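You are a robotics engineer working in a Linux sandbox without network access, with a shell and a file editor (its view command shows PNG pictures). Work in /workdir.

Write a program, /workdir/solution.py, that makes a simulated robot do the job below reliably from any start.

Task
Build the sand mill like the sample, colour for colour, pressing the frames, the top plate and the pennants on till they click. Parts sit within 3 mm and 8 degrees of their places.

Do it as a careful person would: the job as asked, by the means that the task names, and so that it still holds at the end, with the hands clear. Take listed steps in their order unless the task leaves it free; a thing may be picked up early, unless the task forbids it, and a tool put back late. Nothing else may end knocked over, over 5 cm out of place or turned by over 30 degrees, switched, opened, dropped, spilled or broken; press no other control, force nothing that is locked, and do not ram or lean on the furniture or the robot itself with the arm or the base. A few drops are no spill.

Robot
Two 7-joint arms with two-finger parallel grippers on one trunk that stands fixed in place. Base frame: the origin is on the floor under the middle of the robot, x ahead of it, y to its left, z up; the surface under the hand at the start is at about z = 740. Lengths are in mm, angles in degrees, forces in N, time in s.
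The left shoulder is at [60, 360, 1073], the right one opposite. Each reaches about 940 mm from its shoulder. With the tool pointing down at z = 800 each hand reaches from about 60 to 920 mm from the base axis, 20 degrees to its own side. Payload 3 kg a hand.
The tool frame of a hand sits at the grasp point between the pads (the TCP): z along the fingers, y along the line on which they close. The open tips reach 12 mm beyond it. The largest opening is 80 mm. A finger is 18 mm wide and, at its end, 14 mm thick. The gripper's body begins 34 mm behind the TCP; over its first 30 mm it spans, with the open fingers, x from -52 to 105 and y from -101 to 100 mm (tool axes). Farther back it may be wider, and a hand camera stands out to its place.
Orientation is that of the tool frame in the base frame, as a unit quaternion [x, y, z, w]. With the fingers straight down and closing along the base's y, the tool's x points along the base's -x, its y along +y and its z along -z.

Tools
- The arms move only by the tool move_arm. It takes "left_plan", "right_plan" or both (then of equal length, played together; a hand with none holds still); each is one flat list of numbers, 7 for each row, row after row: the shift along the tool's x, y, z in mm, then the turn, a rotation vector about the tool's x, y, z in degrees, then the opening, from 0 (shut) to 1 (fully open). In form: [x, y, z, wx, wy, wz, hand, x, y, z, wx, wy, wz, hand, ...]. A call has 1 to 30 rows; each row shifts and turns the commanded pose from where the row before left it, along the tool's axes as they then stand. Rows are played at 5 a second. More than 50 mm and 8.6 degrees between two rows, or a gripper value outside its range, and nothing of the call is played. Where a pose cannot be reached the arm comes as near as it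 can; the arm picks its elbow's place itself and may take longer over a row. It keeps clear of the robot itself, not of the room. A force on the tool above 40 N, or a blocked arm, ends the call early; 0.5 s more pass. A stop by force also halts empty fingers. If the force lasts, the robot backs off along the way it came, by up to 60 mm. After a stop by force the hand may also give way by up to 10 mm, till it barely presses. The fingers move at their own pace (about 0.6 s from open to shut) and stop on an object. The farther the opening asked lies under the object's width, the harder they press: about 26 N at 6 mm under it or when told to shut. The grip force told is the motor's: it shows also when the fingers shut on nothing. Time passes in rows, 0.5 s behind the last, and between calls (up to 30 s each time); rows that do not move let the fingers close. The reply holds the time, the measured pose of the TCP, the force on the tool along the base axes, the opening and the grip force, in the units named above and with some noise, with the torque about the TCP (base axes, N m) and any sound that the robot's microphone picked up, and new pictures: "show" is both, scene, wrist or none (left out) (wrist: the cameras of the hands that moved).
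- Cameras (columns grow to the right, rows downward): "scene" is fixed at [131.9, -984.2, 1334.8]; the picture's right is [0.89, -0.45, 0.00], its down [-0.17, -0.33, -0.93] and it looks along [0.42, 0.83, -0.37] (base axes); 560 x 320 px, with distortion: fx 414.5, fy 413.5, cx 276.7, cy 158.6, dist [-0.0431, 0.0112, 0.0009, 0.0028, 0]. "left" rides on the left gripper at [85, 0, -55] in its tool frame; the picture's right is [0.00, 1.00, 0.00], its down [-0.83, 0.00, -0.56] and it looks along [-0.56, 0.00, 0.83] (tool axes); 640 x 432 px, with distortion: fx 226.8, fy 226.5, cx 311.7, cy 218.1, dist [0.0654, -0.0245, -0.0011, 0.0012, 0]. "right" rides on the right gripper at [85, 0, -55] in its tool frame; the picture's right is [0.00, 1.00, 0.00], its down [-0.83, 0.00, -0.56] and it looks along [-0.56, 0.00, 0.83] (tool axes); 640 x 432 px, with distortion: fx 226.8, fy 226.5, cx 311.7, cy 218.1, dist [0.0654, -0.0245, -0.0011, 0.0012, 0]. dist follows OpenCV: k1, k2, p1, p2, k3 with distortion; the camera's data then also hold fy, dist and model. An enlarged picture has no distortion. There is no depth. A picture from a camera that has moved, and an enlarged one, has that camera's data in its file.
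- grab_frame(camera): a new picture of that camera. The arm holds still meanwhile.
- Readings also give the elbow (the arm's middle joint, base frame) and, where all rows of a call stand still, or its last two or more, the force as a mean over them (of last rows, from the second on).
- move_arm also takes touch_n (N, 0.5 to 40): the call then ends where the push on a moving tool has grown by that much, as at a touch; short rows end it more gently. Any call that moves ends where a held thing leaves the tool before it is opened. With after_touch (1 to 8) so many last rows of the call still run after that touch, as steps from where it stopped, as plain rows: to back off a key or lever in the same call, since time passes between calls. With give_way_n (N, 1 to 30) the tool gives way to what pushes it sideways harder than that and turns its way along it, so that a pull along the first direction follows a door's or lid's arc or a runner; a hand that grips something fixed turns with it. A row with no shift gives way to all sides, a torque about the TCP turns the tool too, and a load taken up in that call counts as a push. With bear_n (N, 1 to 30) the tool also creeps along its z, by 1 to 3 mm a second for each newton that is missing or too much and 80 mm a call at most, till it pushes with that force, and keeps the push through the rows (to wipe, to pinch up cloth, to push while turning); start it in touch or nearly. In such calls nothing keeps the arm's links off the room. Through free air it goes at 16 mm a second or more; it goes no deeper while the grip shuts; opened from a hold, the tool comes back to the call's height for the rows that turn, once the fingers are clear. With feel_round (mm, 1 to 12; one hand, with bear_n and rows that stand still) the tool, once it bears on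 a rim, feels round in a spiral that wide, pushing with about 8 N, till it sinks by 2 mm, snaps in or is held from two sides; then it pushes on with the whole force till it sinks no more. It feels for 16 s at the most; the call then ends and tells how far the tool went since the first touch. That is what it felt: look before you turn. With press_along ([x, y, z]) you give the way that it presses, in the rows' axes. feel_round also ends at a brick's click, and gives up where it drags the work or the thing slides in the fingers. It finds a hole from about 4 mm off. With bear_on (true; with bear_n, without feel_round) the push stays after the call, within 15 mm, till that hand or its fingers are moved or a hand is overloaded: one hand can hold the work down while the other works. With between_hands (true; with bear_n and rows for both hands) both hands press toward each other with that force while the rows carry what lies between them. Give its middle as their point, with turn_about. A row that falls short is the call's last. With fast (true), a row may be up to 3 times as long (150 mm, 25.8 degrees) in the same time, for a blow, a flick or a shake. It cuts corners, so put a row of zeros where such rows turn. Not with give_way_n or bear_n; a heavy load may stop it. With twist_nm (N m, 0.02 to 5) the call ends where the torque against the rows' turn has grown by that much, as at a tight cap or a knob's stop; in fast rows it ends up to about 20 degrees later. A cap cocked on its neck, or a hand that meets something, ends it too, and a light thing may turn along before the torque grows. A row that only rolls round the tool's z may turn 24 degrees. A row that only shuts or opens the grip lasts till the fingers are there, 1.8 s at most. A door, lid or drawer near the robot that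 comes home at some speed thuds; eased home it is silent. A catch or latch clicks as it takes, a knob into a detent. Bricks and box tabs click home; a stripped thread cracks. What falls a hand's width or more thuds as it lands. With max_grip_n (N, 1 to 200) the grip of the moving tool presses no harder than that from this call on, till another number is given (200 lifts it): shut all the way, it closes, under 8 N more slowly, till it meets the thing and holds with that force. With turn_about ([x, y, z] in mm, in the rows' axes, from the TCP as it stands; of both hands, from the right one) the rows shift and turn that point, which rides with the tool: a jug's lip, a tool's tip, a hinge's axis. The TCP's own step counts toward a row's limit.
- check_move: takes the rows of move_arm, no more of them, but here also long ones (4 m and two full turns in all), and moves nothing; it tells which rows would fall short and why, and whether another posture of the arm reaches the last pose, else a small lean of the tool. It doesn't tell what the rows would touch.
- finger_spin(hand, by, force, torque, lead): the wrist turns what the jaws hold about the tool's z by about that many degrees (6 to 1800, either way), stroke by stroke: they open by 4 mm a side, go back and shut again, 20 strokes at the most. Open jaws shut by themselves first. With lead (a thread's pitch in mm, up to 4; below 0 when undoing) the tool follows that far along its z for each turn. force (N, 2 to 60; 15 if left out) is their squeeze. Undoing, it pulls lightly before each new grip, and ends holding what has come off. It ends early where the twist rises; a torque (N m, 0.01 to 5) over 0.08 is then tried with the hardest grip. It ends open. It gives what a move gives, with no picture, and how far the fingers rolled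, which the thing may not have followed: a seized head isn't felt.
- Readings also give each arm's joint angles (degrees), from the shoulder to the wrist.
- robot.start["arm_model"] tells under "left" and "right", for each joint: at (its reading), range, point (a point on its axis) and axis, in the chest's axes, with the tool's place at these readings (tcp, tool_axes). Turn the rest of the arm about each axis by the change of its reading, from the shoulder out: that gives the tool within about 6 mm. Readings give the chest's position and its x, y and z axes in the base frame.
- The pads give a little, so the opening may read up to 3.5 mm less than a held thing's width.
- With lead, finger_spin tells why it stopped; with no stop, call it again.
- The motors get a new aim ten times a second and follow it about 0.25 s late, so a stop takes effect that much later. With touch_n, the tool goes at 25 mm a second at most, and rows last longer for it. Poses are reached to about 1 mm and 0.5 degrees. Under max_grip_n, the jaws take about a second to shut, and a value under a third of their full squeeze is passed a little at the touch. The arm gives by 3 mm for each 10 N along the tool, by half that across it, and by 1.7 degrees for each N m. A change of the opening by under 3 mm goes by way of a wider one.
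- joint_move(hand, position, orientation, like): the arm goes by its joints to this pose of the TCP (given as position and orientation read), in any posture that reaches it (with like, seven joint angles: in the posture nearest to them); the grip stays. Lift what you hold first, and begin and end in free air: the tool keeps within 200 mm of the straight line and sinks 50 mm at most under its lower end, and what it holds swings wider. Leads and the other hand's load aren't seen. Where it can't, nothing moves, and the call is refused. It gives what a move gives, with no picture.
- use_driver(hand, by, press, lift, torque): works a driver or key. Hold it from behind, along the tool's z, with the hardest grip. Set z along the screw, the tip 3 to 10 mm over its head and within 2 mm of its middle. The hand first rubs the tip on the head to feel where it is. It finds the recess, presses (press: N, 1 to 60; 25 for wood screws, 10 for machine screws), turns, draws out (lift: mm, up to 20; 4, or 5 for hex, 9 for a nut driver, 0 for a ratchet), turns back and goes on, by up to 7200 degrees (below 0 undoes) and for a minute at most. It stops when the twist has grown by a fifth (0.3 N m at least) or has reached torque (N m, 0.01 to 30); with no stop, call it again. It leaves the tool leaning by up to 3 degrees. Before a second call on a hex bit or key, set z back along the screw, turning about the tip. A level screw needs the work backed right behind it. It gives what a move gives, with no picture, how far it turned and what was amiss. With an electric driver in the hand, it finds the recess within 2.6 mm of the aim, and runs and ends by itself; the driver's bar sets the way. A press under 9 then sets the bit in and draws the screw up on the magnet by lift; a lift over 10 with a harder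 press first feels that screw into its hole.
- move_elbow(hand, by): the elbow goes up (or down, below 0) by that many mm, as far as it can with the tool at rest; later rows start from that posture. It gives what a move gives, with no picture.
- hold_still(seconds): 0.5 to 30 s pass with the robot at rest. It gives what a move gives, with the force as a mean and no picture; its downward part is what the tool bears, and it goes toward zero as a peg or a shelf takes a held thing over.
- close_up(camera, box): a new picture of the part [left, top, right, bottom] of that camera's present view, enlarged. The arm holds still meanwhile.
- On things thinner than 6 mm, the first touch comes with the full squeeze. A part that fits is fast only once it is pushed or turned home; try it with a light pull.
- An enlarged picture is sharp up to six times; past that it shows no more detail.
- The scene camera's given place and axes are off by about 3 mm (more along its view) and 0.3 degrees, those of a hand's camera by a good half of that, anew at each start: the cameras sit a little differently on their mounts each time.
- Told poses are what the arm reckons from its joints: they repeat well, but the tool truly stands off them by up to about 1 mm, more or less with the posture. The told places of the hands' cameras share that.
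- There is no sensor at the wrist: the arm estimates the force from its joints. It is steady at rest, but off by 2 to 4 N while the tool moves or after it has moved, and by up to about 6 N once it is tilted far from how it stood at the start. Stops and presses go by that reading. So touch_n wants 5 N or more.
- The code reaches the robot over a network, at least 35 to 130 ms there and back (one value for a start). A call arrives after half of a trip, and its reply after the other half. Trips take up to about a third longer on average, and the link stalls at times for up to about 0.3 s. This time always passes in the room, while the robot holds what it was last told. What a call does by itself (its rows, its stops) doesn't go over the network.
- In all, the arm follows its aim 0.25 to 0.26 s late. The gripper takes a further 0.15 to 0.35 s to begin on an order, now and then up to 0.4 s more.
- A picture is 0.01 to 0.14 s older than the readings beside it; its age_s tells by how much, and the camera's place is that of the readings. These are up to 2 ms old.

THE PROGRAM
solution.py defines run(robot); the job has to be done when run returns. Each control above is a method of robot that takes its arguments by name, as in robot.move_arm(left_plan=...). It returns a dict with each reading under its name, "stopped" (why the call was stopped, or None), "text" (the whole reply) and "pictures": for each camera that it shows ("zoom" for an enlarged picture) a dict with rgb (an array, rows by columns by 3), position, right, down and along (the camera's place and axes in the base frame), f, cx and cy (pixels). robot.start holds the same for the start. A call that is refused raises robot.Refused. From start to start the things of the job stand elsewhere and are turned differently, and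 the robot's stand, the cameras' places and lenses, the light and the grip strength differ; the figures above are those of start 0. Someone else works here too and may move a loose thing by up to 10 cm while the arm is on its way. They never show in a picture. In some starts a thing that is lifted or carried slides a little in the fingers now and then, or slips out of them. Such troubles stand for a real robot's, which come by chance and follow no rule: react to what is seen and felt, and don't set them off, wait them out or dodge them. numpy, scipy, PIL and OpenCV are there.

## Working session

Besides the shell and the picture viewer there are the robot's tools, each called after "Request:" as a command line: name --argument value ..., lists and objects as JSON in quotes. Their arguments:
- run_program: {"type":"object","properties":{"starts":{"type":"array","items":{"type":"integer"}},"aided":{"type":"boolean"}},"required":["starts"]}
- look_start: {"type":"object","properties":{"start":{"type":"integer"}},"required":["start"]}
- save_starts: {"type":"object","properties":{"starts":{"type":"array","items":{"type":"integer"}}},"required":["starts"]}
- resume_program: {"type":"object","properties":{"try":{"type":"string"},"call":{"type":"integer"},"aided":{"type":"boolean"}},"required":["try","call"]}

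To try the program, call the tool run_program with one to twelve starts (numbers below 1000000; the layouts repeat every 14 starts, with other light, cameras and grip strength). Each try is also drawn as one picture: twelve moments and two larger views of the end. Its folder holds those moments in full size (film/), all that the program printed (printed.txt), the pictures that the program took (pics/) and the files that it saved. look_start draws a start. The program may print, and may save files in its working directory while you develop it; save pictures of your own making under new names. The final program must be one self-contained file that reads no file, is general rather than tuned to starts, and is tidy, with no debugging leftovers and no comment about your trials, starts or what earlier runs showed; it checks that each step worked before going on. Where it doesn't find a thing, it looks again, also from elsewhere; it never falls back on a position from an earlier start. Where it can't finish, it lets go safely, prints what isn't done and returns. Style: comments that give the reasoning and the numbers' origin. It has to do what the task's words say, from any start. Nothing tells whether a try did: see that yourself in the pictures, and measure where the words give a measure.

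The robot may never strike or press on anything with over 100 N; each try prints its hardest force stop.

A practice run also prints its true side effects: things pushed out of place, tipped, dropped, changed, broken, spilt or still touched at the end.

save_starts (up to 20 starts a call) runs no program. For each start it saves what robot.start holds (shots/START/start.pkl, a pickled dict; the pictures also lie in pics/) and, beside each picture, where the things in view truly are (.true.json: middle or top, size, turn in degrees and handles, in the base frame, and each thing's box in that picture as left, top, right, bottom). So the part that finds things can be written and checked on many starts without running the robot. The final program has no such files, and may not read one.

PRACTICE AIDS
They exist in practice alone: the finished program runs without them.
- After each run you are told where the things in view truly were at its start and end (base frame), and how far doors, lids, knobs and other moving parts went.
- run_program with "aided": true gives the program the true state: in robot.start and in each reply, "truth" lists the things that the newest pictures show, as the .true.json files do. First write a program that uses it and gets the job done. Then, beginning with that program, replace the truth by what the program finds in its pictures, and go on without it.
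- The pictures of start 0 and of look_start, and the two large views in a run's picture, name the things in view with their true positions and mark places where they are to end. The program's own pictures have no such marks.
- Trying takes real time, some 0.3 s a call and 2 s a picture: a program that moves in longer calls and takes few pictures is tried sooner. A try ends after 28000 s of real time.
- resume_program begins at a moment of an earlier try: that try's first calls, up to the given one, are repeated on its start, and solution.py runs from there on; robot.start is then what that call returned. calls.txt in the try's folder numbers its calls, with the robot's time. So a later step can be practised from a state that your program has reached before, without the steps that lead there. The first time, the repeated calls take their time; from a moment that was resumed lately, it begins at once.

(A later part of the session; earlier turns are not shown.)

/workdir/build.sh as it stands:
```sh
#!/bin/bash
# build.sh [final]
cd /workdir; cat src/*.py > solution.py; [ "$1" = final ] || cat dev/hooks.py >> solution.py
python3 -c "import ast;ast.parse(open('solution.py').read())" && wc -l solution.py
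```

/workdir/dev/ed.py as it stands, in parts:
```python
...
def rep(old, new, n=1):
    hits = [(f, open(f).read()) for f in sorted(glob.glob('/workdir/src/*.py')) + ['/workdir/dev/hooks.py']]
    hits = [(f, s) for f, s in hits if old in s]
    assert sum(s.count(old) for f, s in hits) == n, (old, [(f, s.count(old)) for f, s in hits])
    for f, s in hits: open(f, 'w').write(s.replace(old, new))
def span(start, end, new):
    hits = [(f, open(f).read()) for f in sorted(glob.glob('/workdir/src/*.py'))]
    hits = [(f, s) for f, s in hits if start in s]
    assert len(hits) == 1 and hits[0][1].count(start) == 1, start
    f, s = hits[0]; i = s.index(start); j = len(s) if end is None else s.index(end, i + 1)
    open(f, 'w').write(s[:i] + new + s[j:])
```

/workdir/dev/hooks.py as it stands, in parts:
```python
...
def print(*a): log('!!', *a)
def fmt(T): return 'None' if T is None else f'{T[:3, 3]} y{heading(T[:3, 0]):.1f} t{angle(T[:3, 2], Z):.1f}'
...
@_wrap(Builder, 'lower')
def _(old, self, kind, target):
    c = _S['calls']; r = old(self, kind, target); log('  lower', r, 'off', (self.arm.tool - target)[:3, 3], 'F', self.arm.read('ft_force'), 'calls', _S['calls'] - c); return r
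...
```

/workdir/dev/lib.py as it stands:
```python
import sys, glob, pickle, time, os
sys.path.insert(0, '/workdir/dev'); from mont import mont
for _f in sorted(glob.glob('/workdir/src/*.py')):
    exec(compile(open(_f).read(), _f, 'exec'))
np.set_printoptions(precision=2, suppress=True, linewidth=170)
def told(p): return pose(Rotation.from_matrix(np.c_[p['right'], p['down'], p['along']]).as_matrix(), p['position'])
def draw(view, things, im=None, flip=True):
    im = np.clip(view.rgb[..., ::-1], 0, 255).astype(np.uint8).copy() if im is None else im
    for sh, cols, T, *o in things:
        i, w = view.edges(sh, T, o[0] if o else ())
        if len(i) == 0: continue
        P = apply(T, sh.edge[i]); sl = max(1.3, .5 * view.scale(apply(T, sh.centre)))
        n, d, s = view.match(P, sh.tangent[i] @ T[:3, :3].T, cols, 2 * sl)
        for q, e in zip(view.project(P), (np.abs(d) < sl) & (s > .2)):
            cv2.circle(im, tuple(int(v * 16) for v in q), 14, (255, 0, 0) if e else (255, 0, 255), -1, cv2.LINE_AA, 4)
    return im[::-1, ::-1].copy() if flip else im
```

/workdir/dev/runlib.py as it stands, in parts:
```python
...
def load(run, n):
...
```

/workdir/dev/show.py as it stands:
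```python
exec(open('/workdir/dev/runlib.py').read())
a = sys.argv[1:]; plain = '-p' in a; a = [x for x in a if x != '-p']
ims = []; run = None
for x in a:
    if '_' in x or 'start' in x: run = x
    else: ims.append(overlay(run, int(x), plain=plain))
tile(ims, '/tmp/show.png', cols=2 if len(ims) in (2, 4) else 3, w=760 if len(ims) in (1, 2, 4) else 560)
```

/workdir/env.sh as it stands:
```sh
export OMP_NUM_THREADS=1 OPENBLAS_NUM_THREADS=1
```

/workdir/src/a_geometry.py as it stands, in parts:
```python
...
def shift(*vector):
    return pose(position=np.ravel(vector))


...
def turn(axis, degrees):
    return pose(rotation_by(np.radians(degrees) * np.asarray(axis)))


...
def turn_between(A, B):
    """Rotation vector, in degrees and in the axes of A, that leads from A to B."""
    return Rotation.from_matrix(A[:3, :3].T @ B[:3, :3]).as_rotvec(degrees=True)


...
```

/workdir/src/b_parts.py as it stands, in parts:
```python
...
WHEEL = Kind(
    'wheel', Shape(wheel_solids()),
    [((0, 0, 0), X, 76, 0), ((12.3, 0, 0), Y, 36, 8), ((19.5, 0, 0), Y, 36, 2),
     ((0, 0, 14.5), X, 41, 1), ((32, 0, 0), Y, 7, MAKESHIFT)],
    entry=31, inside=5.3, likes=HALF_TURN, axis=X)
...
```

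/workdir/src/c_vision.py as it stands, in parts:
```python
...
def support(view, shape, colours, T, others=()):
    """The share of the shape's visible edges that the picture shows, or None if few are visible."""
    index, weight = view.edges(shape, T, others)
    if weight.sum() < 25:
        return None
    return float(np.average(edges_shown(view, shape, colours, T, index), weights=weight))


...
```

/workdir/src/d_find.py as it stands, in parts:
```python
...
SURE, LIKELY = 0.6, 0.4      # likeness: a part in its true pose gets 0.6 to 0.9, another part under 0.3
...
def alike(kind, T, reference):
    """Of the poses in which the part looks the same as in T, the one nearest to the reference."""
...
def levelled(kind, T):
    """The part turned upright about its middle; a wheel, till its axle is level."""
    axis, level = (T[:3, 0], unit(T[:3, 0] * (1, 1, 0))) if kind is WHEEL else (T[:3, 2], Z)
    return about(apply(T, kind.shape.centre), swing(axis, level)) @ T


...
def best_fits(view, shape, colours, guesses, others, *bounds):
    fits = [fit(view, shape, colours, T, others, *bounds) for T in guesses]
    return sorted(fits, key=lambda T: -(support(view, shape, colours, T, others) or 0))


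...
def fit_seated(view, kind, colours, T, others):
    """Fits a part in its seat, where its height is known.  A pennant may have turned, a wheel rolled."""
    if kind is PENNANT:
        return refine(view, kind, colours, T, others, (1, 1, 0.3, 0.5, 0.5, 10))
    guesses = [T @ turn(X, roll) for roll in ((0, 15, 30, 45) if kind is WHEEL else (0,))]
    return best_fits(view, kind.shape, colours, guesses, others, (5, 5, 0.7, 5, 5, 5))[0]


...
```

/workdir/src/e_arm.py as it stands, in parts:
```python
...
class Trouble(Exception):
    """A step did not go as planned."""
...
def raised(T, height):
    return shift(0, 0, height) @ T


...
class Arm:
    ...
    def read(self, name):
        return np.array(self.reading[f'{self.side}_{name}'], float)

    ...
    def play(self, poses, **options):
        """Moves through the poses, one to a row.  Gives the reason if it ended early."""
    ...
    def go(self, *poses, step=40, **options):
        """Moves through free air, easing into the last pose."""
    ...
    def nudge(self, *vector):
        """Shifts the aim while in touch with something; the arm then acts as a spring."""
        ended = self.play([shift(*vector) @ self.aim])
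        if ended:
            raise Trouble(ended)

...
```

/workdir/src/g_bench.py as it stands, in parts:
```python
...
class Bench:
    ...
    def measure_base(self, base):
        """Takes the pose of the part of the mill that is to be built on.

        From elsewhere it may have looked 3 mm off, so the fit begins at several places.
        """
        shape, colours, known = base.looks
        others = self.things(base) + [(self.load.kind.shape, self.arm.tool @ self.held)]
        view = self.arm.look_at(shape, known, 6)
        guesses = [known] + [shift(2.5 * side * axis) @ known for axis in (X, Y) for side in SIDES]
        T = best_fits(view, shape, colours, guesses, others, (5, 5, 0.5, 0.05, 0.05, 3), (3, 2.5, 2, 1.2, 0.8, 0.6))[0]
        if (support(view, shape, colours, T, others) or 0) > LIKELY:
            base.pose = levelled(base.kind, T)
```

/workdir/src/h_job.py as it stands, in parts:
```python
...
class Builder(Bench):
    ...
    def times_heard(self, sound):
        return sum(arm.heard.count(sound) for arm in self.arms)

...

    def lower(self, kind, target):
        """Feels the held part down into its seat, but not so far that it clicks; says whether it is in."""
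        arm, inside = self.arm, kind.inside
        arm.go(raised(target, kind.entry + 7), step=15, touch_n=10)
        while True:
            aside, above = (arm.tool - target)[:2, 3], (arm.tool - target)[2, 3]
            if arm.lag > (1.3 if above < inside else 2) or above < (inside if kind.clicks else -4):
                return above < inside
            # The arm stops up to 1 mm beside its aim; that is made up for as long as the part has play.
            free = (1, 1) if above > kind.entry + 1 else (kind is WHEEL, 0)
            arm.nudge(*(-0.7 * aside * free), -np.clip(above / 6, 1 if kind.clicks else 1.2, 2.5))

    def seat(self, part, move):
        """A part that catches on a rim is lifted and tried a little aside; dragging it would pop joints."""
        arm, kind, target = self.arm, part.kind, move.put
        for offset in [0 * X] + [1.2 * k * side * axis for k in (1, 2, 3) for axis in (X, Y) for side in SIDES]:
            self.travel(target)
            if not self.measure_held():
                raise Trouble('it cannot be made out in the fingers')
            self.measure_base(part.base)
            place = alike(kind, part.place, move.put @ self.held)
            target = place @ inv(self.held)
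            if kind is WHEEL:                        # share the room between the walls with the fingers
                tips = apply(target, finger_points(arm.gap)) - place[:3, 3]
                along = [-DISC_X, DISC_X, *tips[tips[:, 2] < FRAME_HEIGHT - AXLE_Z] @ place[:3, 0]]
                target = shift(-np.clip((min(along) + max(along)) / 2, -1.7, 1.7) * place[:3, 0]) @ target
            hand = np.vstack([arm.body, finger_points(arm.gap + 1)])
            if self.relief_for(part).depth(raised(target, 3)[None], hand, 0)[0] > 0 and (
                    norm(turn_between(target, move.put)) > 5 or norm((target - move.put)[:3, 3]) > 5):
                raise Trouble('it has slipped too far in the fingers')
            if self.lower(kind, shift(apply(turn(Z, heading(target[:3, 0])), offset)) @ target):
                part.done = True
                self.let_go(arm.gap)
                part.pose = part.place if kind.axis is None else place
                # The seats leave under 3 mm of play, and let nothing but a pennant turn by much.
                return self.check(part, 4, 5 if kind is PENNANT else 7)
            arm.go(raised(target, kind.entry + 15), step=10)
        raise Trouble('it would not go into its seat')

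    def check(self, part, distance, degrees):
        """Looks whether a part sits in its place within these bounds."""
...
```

```bash
cd /workdir && cat src/d_find.py; grep -l -E "base .* s0\.1[47] " runs/03[012]_*/log.txt
```

```text
# ----------------------------------------------------------------------------------------------
# Finding the parts
# ----------------------------------------------------------------------------------------------

RESTING = (20, 20, 0.7, 15, 15, 30)                  # freedoms of a thing that lies on the floor,
STANDING = (20, 20, 0.3, 0.05, 0.05, 30)             # that stands flat on it
ROLLING = (20, 20, 0.3, 0.5, 0.5, 30)                # and of a wheel with its axle level
UNMOVED = (0.25, 0.25, 0.25, 0.3, 0.3, 3)            # of a thing that is thought to be where it was
UPRIGHT = [(0,), (15, 30)]                           # tilts to look for, in groups
TOPPLED = [(45, 60, 75, 90, 105), (120, 135, 150, 165, 180)]
SURE, LIKELY = 0.6, 0.4      # likeness: a part in its true pose gets 0.6 to 0.9, another part under 0.3


def first(pair):
    return pair[0]


def attitudes(kind, tilts):
    """Rotations, some 15 degrees apart, of a part whose z axis is tilted by these angles."""
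    if kind is WHEEL:                                # it rolls, so there the axle's slope counts
        return [(turn(Z, yaw) @ turn(Y, tilt) @ turn(X, roll))[:3, :3] for tilt in tilts if tilt <= 90
                for yaw in range(0, 360 if tilt else 180, 12) for roll in (0, 20, 40)]
    spins = [0] if kind.axis is not None else range(0, 360 // len(kind.likes),
                                                     24 if kind is PENNANT else 10)
    rotations = []
    for tilt in tilts:
        for way in np.linspace(0, 360, max(1, round(30 * np.sin(np.radians(tilt)))), endpoint=False):
            lean = turn(turn(Z, way)[:3, 0], tilt)
            rotations += [(lean @ turn(Z, spin))[:3, :3] for spin in spins]
    return rotations


def alike(kind, T, reference):
    """Of the poses in which the part looks the same as in T, the one nearest to the reference."""
    options = [T @ L for L in kind.likes]
    if kind.axis is not None:
        axis = reference[:3, :3] @ kind.axis
        options = [pose((swing(axis, P[:3, :3] @ kind.axis) @ reference)[:3, :3], T[:3, 3])
                   for P in options]
    return min(options, key=lambda P: norm(turn_between(reference, P)))


def close_to(kind, A, B, distance, degrees):
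    apart = norm(apply(A, kind.shape.centre) - apply(B, kind.shape.centre))
    return apart < distance and norm(turn_between(alike(kind, A, B), B)) < degrees


def gap_below(kind, T):
    """How far the part is above the board or the table (below zero: sunk into them)."""
    points = apply(T, kind.shape.points)
    return float((points[:, 2] - floor_z(points, -2)).min())


def lean_of(kind, T):
    return abs(90 - angle(T[:3, 0], Z)) if kind is WHEEL else angle(T[:3, 2], Z)


def levelled(kind, T):
    """The part turned upright about its middle; a wheel, till its axle is level."""
    axis, level = (T[:3, 0], unit(T[:3, 0] * (1, 1, 0))) if kind is WHEEL else (T[:3, 2], Z)
    return about(apply(T, kind.shape.centre), swing(axis, level)) @ T


def landed(kind, T, eye):
    """The part slid along the line of sight till it rests on the floor."""
    ray = unit(apply(T, kind.shape.centre) - eye)
    low, high = -90, 90
    for _ in range(10):
        middle = (low + high) / 2
        low, high = (middle, high) if gap_below(kind, shift(middle * ray) @ T) > 0 else (low, middle)
    return shift(low * ray) @ T


def colours_shown(view, kind, colours, T, others):
    """Whether each of the part's colours is where it belongs, from 0 to 1."""
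    points, score = apply(T, kind.shape.points), 1.0
    seen = view.in_sight(points, [*others, (kind.shape, T)] if kind is PENNANT else others)
    for k, colour in enumerate(colours):
        pixels = view.project(points[seen & (kind.paint == k)])
        if len(pixels):
            tint = cv2.dilate(view.tint(('flag' if k else colour,)), np.ones((3, 3), np.uint8))
            score *= ramp(sample(tint, pixels[None]).mean(), 0.1, 0.4 if k else 0.75)
        else:
            score *= 0.3
    return score


def likeness(view, kind, colours, T, others=()):
    """How well a part in this pose explains the picture, from 0 to 1.

    Its edges and its colours must be there, and there should be no other strong edges within its
    outline, nor more of its colour right outside.
    """
    shape = kind.shape
    score = support(view, shape, colours, T, others)
    if not score:
        return 0.0
    score *= colours_shown(view, kind, colours, T, others)
    centre = apply(T, shape.centre)
    rim = np.ones((2 * int(max(2, view.scale(centre))) + 1,) * 2, np.uint8)
    offsets = [(thing, apply(thing[1], thing[0].centre) - view.eye) for thing in list(others)]
    nearby = [(thing, offset) for thing, offset in offsets
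              if norm(np.cross(unit(centre - view.eye), offset)) < thing[0].radius + shape.radius]
    in_front = [thing for thing, offset in nearby if norm(offset) < norm(centre - view.eye)]
    mask = view.outline([(shape, T)])
    within = mask > cv2.dilate(view.outline(view.hand + in_front), rim)
    known = mask | view.outline(view.hand + [thing for thing, _ in nearby])
    around = cv2.dilate(mask, rim, iterations=3) > cv2.dilate(known, rim)
    if 'white' not in colours and around.any():
        score *= 1 - min(1, 2 * view.tint(colours)[around].mean())
    drawn = np.zeros_like(mask)
    index = shape.edges_seen(apply(inv(T), view.eye))[0]
    half = shape.tangent[index] * shape.length[index, None] / 2
    lines = view.project(apply(T, np.stack([shape.edge[index] - half, shape.edge[index] + half], 1)))
    cv2.polylines(drawn, np.round(lines).astype(np.int32), False, 1, len(rim) + 1)
    strong = view.strength(np.hypot(*(norm(s[within]) for s in view.slopes))) ** 4
    stray = strong[drawn[within] == 0].sum() / (strong.sum() + 0.03 * within.sum() + 1)
    return float(score * (1 - 0.7 * stray))


def shows_all_round(view, shape, colours, T, others):
    """The straight edges of the board can pass for a side or two of a white part, but not for all."""
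    index, weight = view.edges(shape, T, others)
    if weight.sum() < 0.6 * view.edges(shape, T)[1].sum():
        return False
    shown, pixels = edges_shown(view, shape, colours, T, index), view.project(apply(T, shape.edge[index]))
    thirds = [np.argsort(side * pixels @ way[:2])[:len(index) // 3] for way in all_round(45) for side in SIDES]
    return all(np.average(shown[k], weights=weight[k]) > 0.45 for k in thirds)


def best_fits(view, shape, colours, guesses, others, *bounds):
    fits = [fit(view, shape, colours, T, others, *bounds) for T in guesses]
    return sorted(fits, key=lambda T: -(support(view, shape, colours, T, others) or 0))


def flag_shown(view, T, others):
    """Evidence for a pennant's flag in this pose: the mm of its outline that show, less those that do not."""
    eye = apply(inv(T), view.eye)
    index, contour = FLAG.edges_seen(eye)
    index = index[contour & (FLAG.edge[index, 0] > 5)]
    index = index[view.in_sight(apply(T, FLAG.edge[index]), [*others, (BESIDE_MAST, T)])]
    if not len(index):
        return 0.0
    outward = unit(np.cross(FLAG.tangent[index], eye - FLAG.edge[index]))
    outward *= np.sign(dot(outward, (FLAG.face_a + FLAG.face_b)[index]))[:, None]
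    within, without = sample(view.tint(('flag',)),
                             [view.project(apply(T, FLAG.edge[index] + 0.6 * side * outward)) for side in SIDES])
    return (2 * edges_shown(view, FLAG, ('white', 'flag'), T, index) - 1 + within - without).sum()


def with_flag(view, T, guess, others):
    """A pennant's pose, turned about its mast as in the guess unless the picture clearly shows another turn."""
    T = pose((swing(guess[:3, 2], T[:3, 2]) @ guess)[:3, :3], T[:3, 3])
    return max(((flag_shown(view, T @ turn(Z, spin), others) - 2 * min(abs(spin), 6), T @ turn(Z, spin))
                for spin in np.linspace(-42, 42, 57)), key=first)[1]


def refine(view, kind, colours, guess, others, *bounds):
    """Fits a part.  A pennant's turn shows in its small flag alone, so that gets a search of its own."""
    T = fit(view, kind.shape, colours, guess, others, *bounds)
    return with_flag(view, T, guess, others) if kind is PENNANT else T


def fit_seated(view, kind, colours, T, others):
    """Fits a part in its seat, where its height is known.  A pennant may have turned, a wheel rolled."""
    if kind is PENNANT:
        return refine(view, kind, colours, T, others, (1, 1, 0.3, 0.5, 0.5, 10))
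    guesses = [T @ turn(X, roll) for roll in ((0, 15, 30, 45) if kind is WHEEL else (0,))]
    return best_fits(view, kind.shape, colours, guesses, others, (5, 5, 0.7, 5, 5, 5))[0]


def settle(view, kind, colours, T, others):
    """Refines a loose part's pose.  One picture tells little of distance and tilt, so poses in
    which it rests on the floor, or even stands flat, are tried as well and are favoured."""
    fine = (2, 1.2, 0.8, 0.6, 0.6)
    resting = refine(view, kind, colours, landed(kind, T, view.eye), others, RESTING, fine)
    options = [(-0.06, refine(view, kind, colours, T, others, FREE, fine)), (0, resting)]
    if lean_of(kind, resting) < 15:
        flat = landed(kind, levelled(kind, resting), view.eye)
        options.append((0.04, refine(view, kind, colours, flat, others,
                                     ROLLING if kind is WHEEL else STANDING, (3, *fine))))
    return max(((likeness(view, kind, colours, P, others) + favour
                 + 0.03 * min(0, gap_below(kind, P) + 4), P) for favour, P in options), key=first)


def recognise(view, kind, colours, near, others, tilts, reach):
    """The likeness and the best pose of such a part near this point."""
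    best = (0.0, None)
    for group in tilts:
        guesses = sweep(view, kind.shape, colours, near, attitudes(kind, group), reach)
        tried = []
        for T in best_fits(view, kind.shape, colours, guesses[:3 + 2 * len(group)], ()):
            if len(tried) < 2 and not any(close_to(kind, T, U, 4, 10) for U in tried):
                tried.append(T)
                best = max(best, settle(view, kind, colours, T, others), key=first)
    return best


def spots(view, colour, others):
    """Points where the picture shows a colour that no known thing accounts for; the plainest first."""
    scale = view.scale(view.on_level(view.size / 2, 0))
    cue = view.tint((colour,)).copy()
    if colour == 'white':                            # white plastic is only a little brighter than the board
        grey = view.rgb.min(axis=2)
        board = view.outline([(BOARDS, pose())]) > 0
        plain = np.float32(board & (cue > 0.5))
        for _ in range(3):
            usual = smooth(grey * plain, 30 * scale) / (smooth(plain, 30 * scale) + 1e-6)
            plain *= np.abs(grey - usual) < 0.12 * usual
        cue[board] *= ramp(grey / (usual + 1), 1.08, 1.2)[board]
        cue *= view.outline([(TABLE_TOP, pose())])
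    rim = np.ones((2 * int(2.5 * scale) + 1,) * 2, np.uint8)
    cue[cv2.dilate(view.outline(view.hand + list(others)), rim) > 0] = 0
    cue = smooth(cue, 13 * scale)[::4, ::4]
    rows, columns = np.nonzero((cue == cv2.dilate(cue, np.ones((7, 7)))) & (cue > 0.01))
    order = np.argsort(-cue[rows, columns])
    return [view.on_level(4.0 * np.array([columns[k], rows[k]]), 15) for k in order]


def on_table(point):
    return (point[:2] > TABLE[0] - 20).all() and point[1] < TABLE[1, 1] + 50
runs/030_start41/log.txt
```

```bash
cd /workdir && . ./env.sh; cat dev/runlib.py | head -60; python3 dev/show.py 032_start53 74 87
```

```text
exec(open('/workdir/dev/lib.py').read())
def load(run, n):
    run = run if os.path.isdir(run) else sorted(glob.glob(f'/workdir/runs/{run}*'))[0]
    d = pickle.load(open(f'{run}/v{n:03d}.pkl', 'rb'))
    f = sorted(glob.glob(f'{run}/pics/*_zoom.png'), key=lambda s: int(os.path.basename(s).split('_')[0]))[n - 1]
    pic = dict(d['pic'], rgb=cv2.imread(f)[..., ::-1])
    v = View(pic, d['camera'], d['gains'], list(zip([FINGER, FINGER, PALM], d['hand'])))
    parts = mill_parts()
    for p, T, dn in zip(parts, d['poses'], d['done']): p.pose, p.done = T, dn
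    d['parts'] = parts; d['tool'] = d['hand'][2] if d['hand'] else None
    d['loadpart'] = None if d['load'] is None else parts[1 + d['load']]
    smp = [(p.kind.shape, shift(SAMPLE_AT) @ p.design) for p in parts]
    d['things'] = lambda *but: FIXTURES + smp + [p.thing for p in parts if p.pose is not None and p not in but]
    return v, d
def overlay(run, n, nxt=True, plain=False):
    v, d = load(run, n)
    e = d
    if nxt:
        try: e = load(run, n + 1)[1]
        except Exception: pass
    th = [(p.kind.shape, p.colours, p.pose, e['things'](p)) for p in e['parts'] if p.pose is not None and (d['load'] is None or p is not e['parts'][1 + d['load']])]
    if d['load'] is not None:
        th.append((d['loadpart'].kind.shape, d['loadpart'].colours, d['tool'] @ e['held']))
    im = draw(v, [] if plain else th)
    cv2.putText(im, f'{n}', (5, 20), 0, .7, (0, 255, 255), 2)
    return im
def tile(ims, path, cols=3, w=620):
    h = max(int(i.shape[0] * w / i.shape[1]) for i in ims); h = min(h, w)
    out = np.zeros((h * ((len(ims) + cols - 1) // cols), w * min(cols, len(ims)), 3), np.uint8)
    for k, i in enumerate(ims):
        s = min(w / i.shape[1], h / i.shape[0]); i = cv2.resize(i, None, fx=s, fy=s, interpolation=cv2.INTER_AREA)
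        out[k // cols * h:k // cols * h + i.shape[0], k % cols * w:k % cols * w + i.shape[1]] = i
    cv2.imwrite(path, out)
class FakeRobot:
    Refused = Exception
    def __init__(self): self.start = pickle.load(open(sorted(glob.glob('/workdir/shots/*/start.pkl'))[0], 'rb'))
    def check_move(self, **k): return dict(text='')
def builder(d):
    b = Builder(FakeRobot())
    for p, T, dn in zip((b.foot, *b.parts), d['poses'], d['done']): p.pose, p.done = T, dn
    for a in b.arms: a.work = d['work']
    b.load = None if d['load'] is None else b.parts[d['load']]; b.held = d['held']
    return b
def fmtt(T): return f'{T[:3, 3].round()} yaw{heading(-T[:3, 0]):.0f} pitch{np.degrees(np.arcsin(-T[2, 0])):.0f} roll{np.degrees(np.arcsin(T[2, 1])):.0f}'
def fmt(T): return 'None' if T is None else f'{T[:3, 3]} y{heading(T[:3, 0]):.1f} t{angle(T[:3, 2], Z):.1f}'
```

View /tmp/show.png

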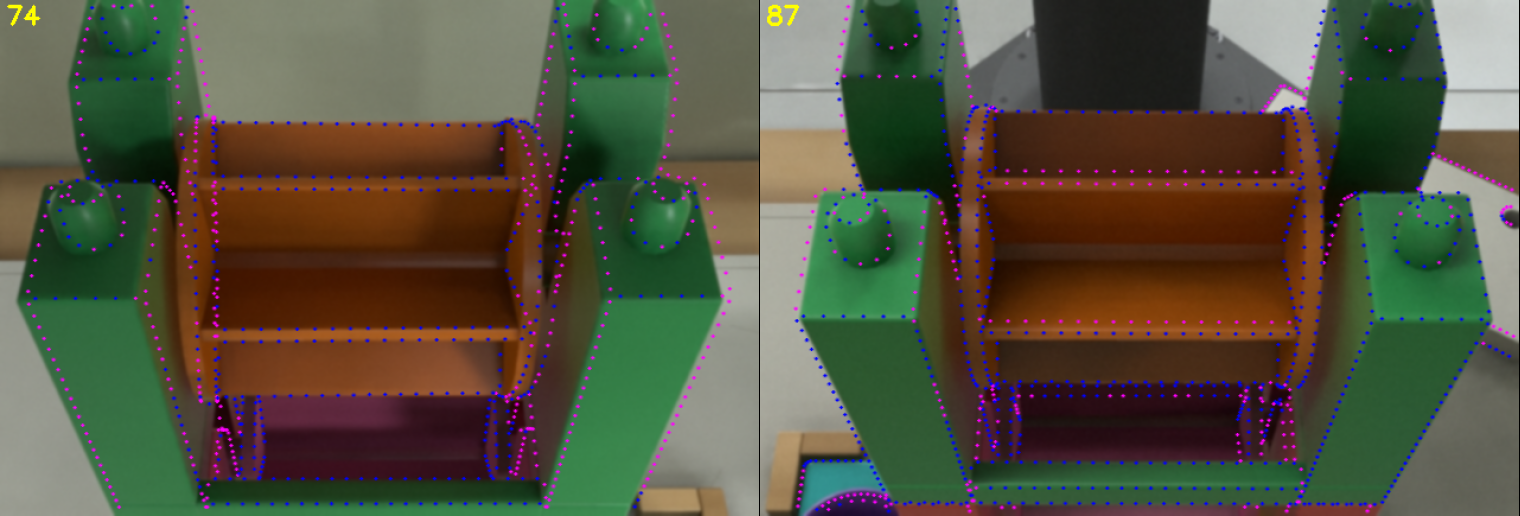

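```bash
cd /workdir && . ./env.sh; cat dev/ed.py; cat > /tmp/e.py <<'EOF'
exec(open('dev/ed.py').read())
rep('''    """Fits a part in its seat, where its height is known.  A pennant may have turned, a wheel rolled."""''',
    '''    """Fits a part in its seat, where its height is known.  A pennant may have turned, a wheel rolled and slid."""''')
rep('''    guesses = [T @ turn(X, roll) for roll in ((0, 15, 30, 45) if kind is WHEEL else (0,))]
    return best_fits(view, kind.shape, colours, guesses, others, (5, 5, 0.7, 5, 5, 5))[0]''',
'''    guesses = [T @ shift(x * X) @ turn(X, roll) for x in (0, -2, 2) for roll in (0, 15, 30, 45)]
    return best_fits(view, kind.shape, colours, guesses if kind is WHEEL else [T], others, (5, 5, 0.7, 5, 5, 5))[0]''')
span('''    def lower(self, kind, target):''', '''    def seat(self, part, move):''', '''    def feel_down(self, kind, target):
        """Takes the held part down into its seat, but not so far that it clicks; says whether it got in."""
        arm, inside = self.arm, kind.inside
        arm.go(raised(target, kind.entry + 7), step=15, touch_n=10)
        while True:
            aside, above = (arm.tool - target)[:2, 3], (arm.tool - target)[2, 3]
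            if arm.lag > (1.3 if above < inside else 2) or above < (inside if kind.clicks else -4):
                return above < inside
            # The arm stops up to 1 mm beside its aim; that is made up for as long as the part has play.
            free = (1, 1) if above > kind.entry + 1 else (kind is WHEEL, 0)
            arm.nudge(*(-0.7 * aside * free), -np.clip(above / 6, 1 if kind.clicks else 1.2, 2.5))

    def lower(self, part, target):
        """Says whether the part got into its seat.  One that slides down in the fingers on the way
        seems to stop short, and may even click home; if it were lifted then, the mill would come too."""
        snaps = self.times_heard('snap')
        try:
            inside = self.feel_down(part.kind, target)
            self.arm.go(self.arm.tool)               # eases off the push
        except Touch:
            if self.times_heard('snap') == snaps or not part.kind.clicks:
                raise
            inside = True
        part.pressed = part.kind.clicks and self.times_heard('snap') > snaps
        return inside or part.pressed

''')
rep('''            if self.lower(kind, shift(''', '''            if self.lower(part, shift(''')
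rep('''            self.measure_base(part.base)
''', '''            base_seen = self.measure_base(part.base)
''')
rep('''            arm.go(raised(target, kind.entry + 15), step=10)
        raise''', '''            arm.go(raised(target, kind.entry + 15), step=10)
            if not base_seen:
                raise Trouble(f'the {part.base} under it cannot be made out')
        raise''')
rep('''        """Takes the pose of the part of the mill that is to be built on.
''', '''        """Takes the pose of the part of the mill that is to be built on, and says whether it could.
''')
rep('''        if (support(view, shape, colours, T, others) or 0) > LIKELY:
            base.pose = levelled(base.kind, T)
''', '''        seen = (support(view, shape, colours, T, others) or 0) > LIKELY
        if seen:
            base.pose = levelled(base.kind, T)
        return seen
''')
EOF
python3 /tmp/e.py; sed -i 's/^def _(old, self, kind, target):/def _(old, self, kind, target):/' dev/hooks.py; ./build.sh
cat > /tmp/t.py <<'EOF'
exec(open('dev/runlib.py').read())
import time
v,d=load('032_start53',74)
p=d['parts'][8]; print(p, fmt(p.pose))
t=time.time(); T=fit_seated(v,p.kind,p.colours,p.pose,d['things'](p)); print(time.time()-t)
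print((T-p.pose)[:3,3], turn_between(alike(p.kind,T,p.pose),p.pose), support(v,p.kind.shape,p.colours,T,d['things'](p)))
EOF
python3 /tmp/t.py
```

```text
import glob
def rep(old, new, n=1):
    hits = [(f, open(f).read()) for f in sorted(glob.glob('/workdir/src/*.py')) + ['/workdir/dev/hooks.py']]
    hits = [(f, s) for f, s in hits if old in s]
    assert sum(s.count(old) for f, s in hits) == n, (old, [(f, s.count(old)) for f, s in hits])
    for f, s in hits: open(f, 'w').write(s.replace(old, new))
def span(start, end, new):
    hits = [(f, open(f).read()) for f in sorted(glob.glob('/workdir/src/*.py'))]
    hits = [(f, s) for f, s in hits if start in s]
    assert len(hits) == 1 and hits[0][1].count(start) == 1, start
    f, s = hits[0]; i = s.index(start); j = len(s) if end is None else s.index(end, i + 1)
    open(f, 'w').write(s[:i] + new + s[j:])
2418 solution.py
orange wheel [-18.52   0.94 156.68] y-0.4 t171.4
0.7051048278808594
[-1.98 -0.94  0.44] [ 0.    0.14 -0.06] 0.9692322761225856
```

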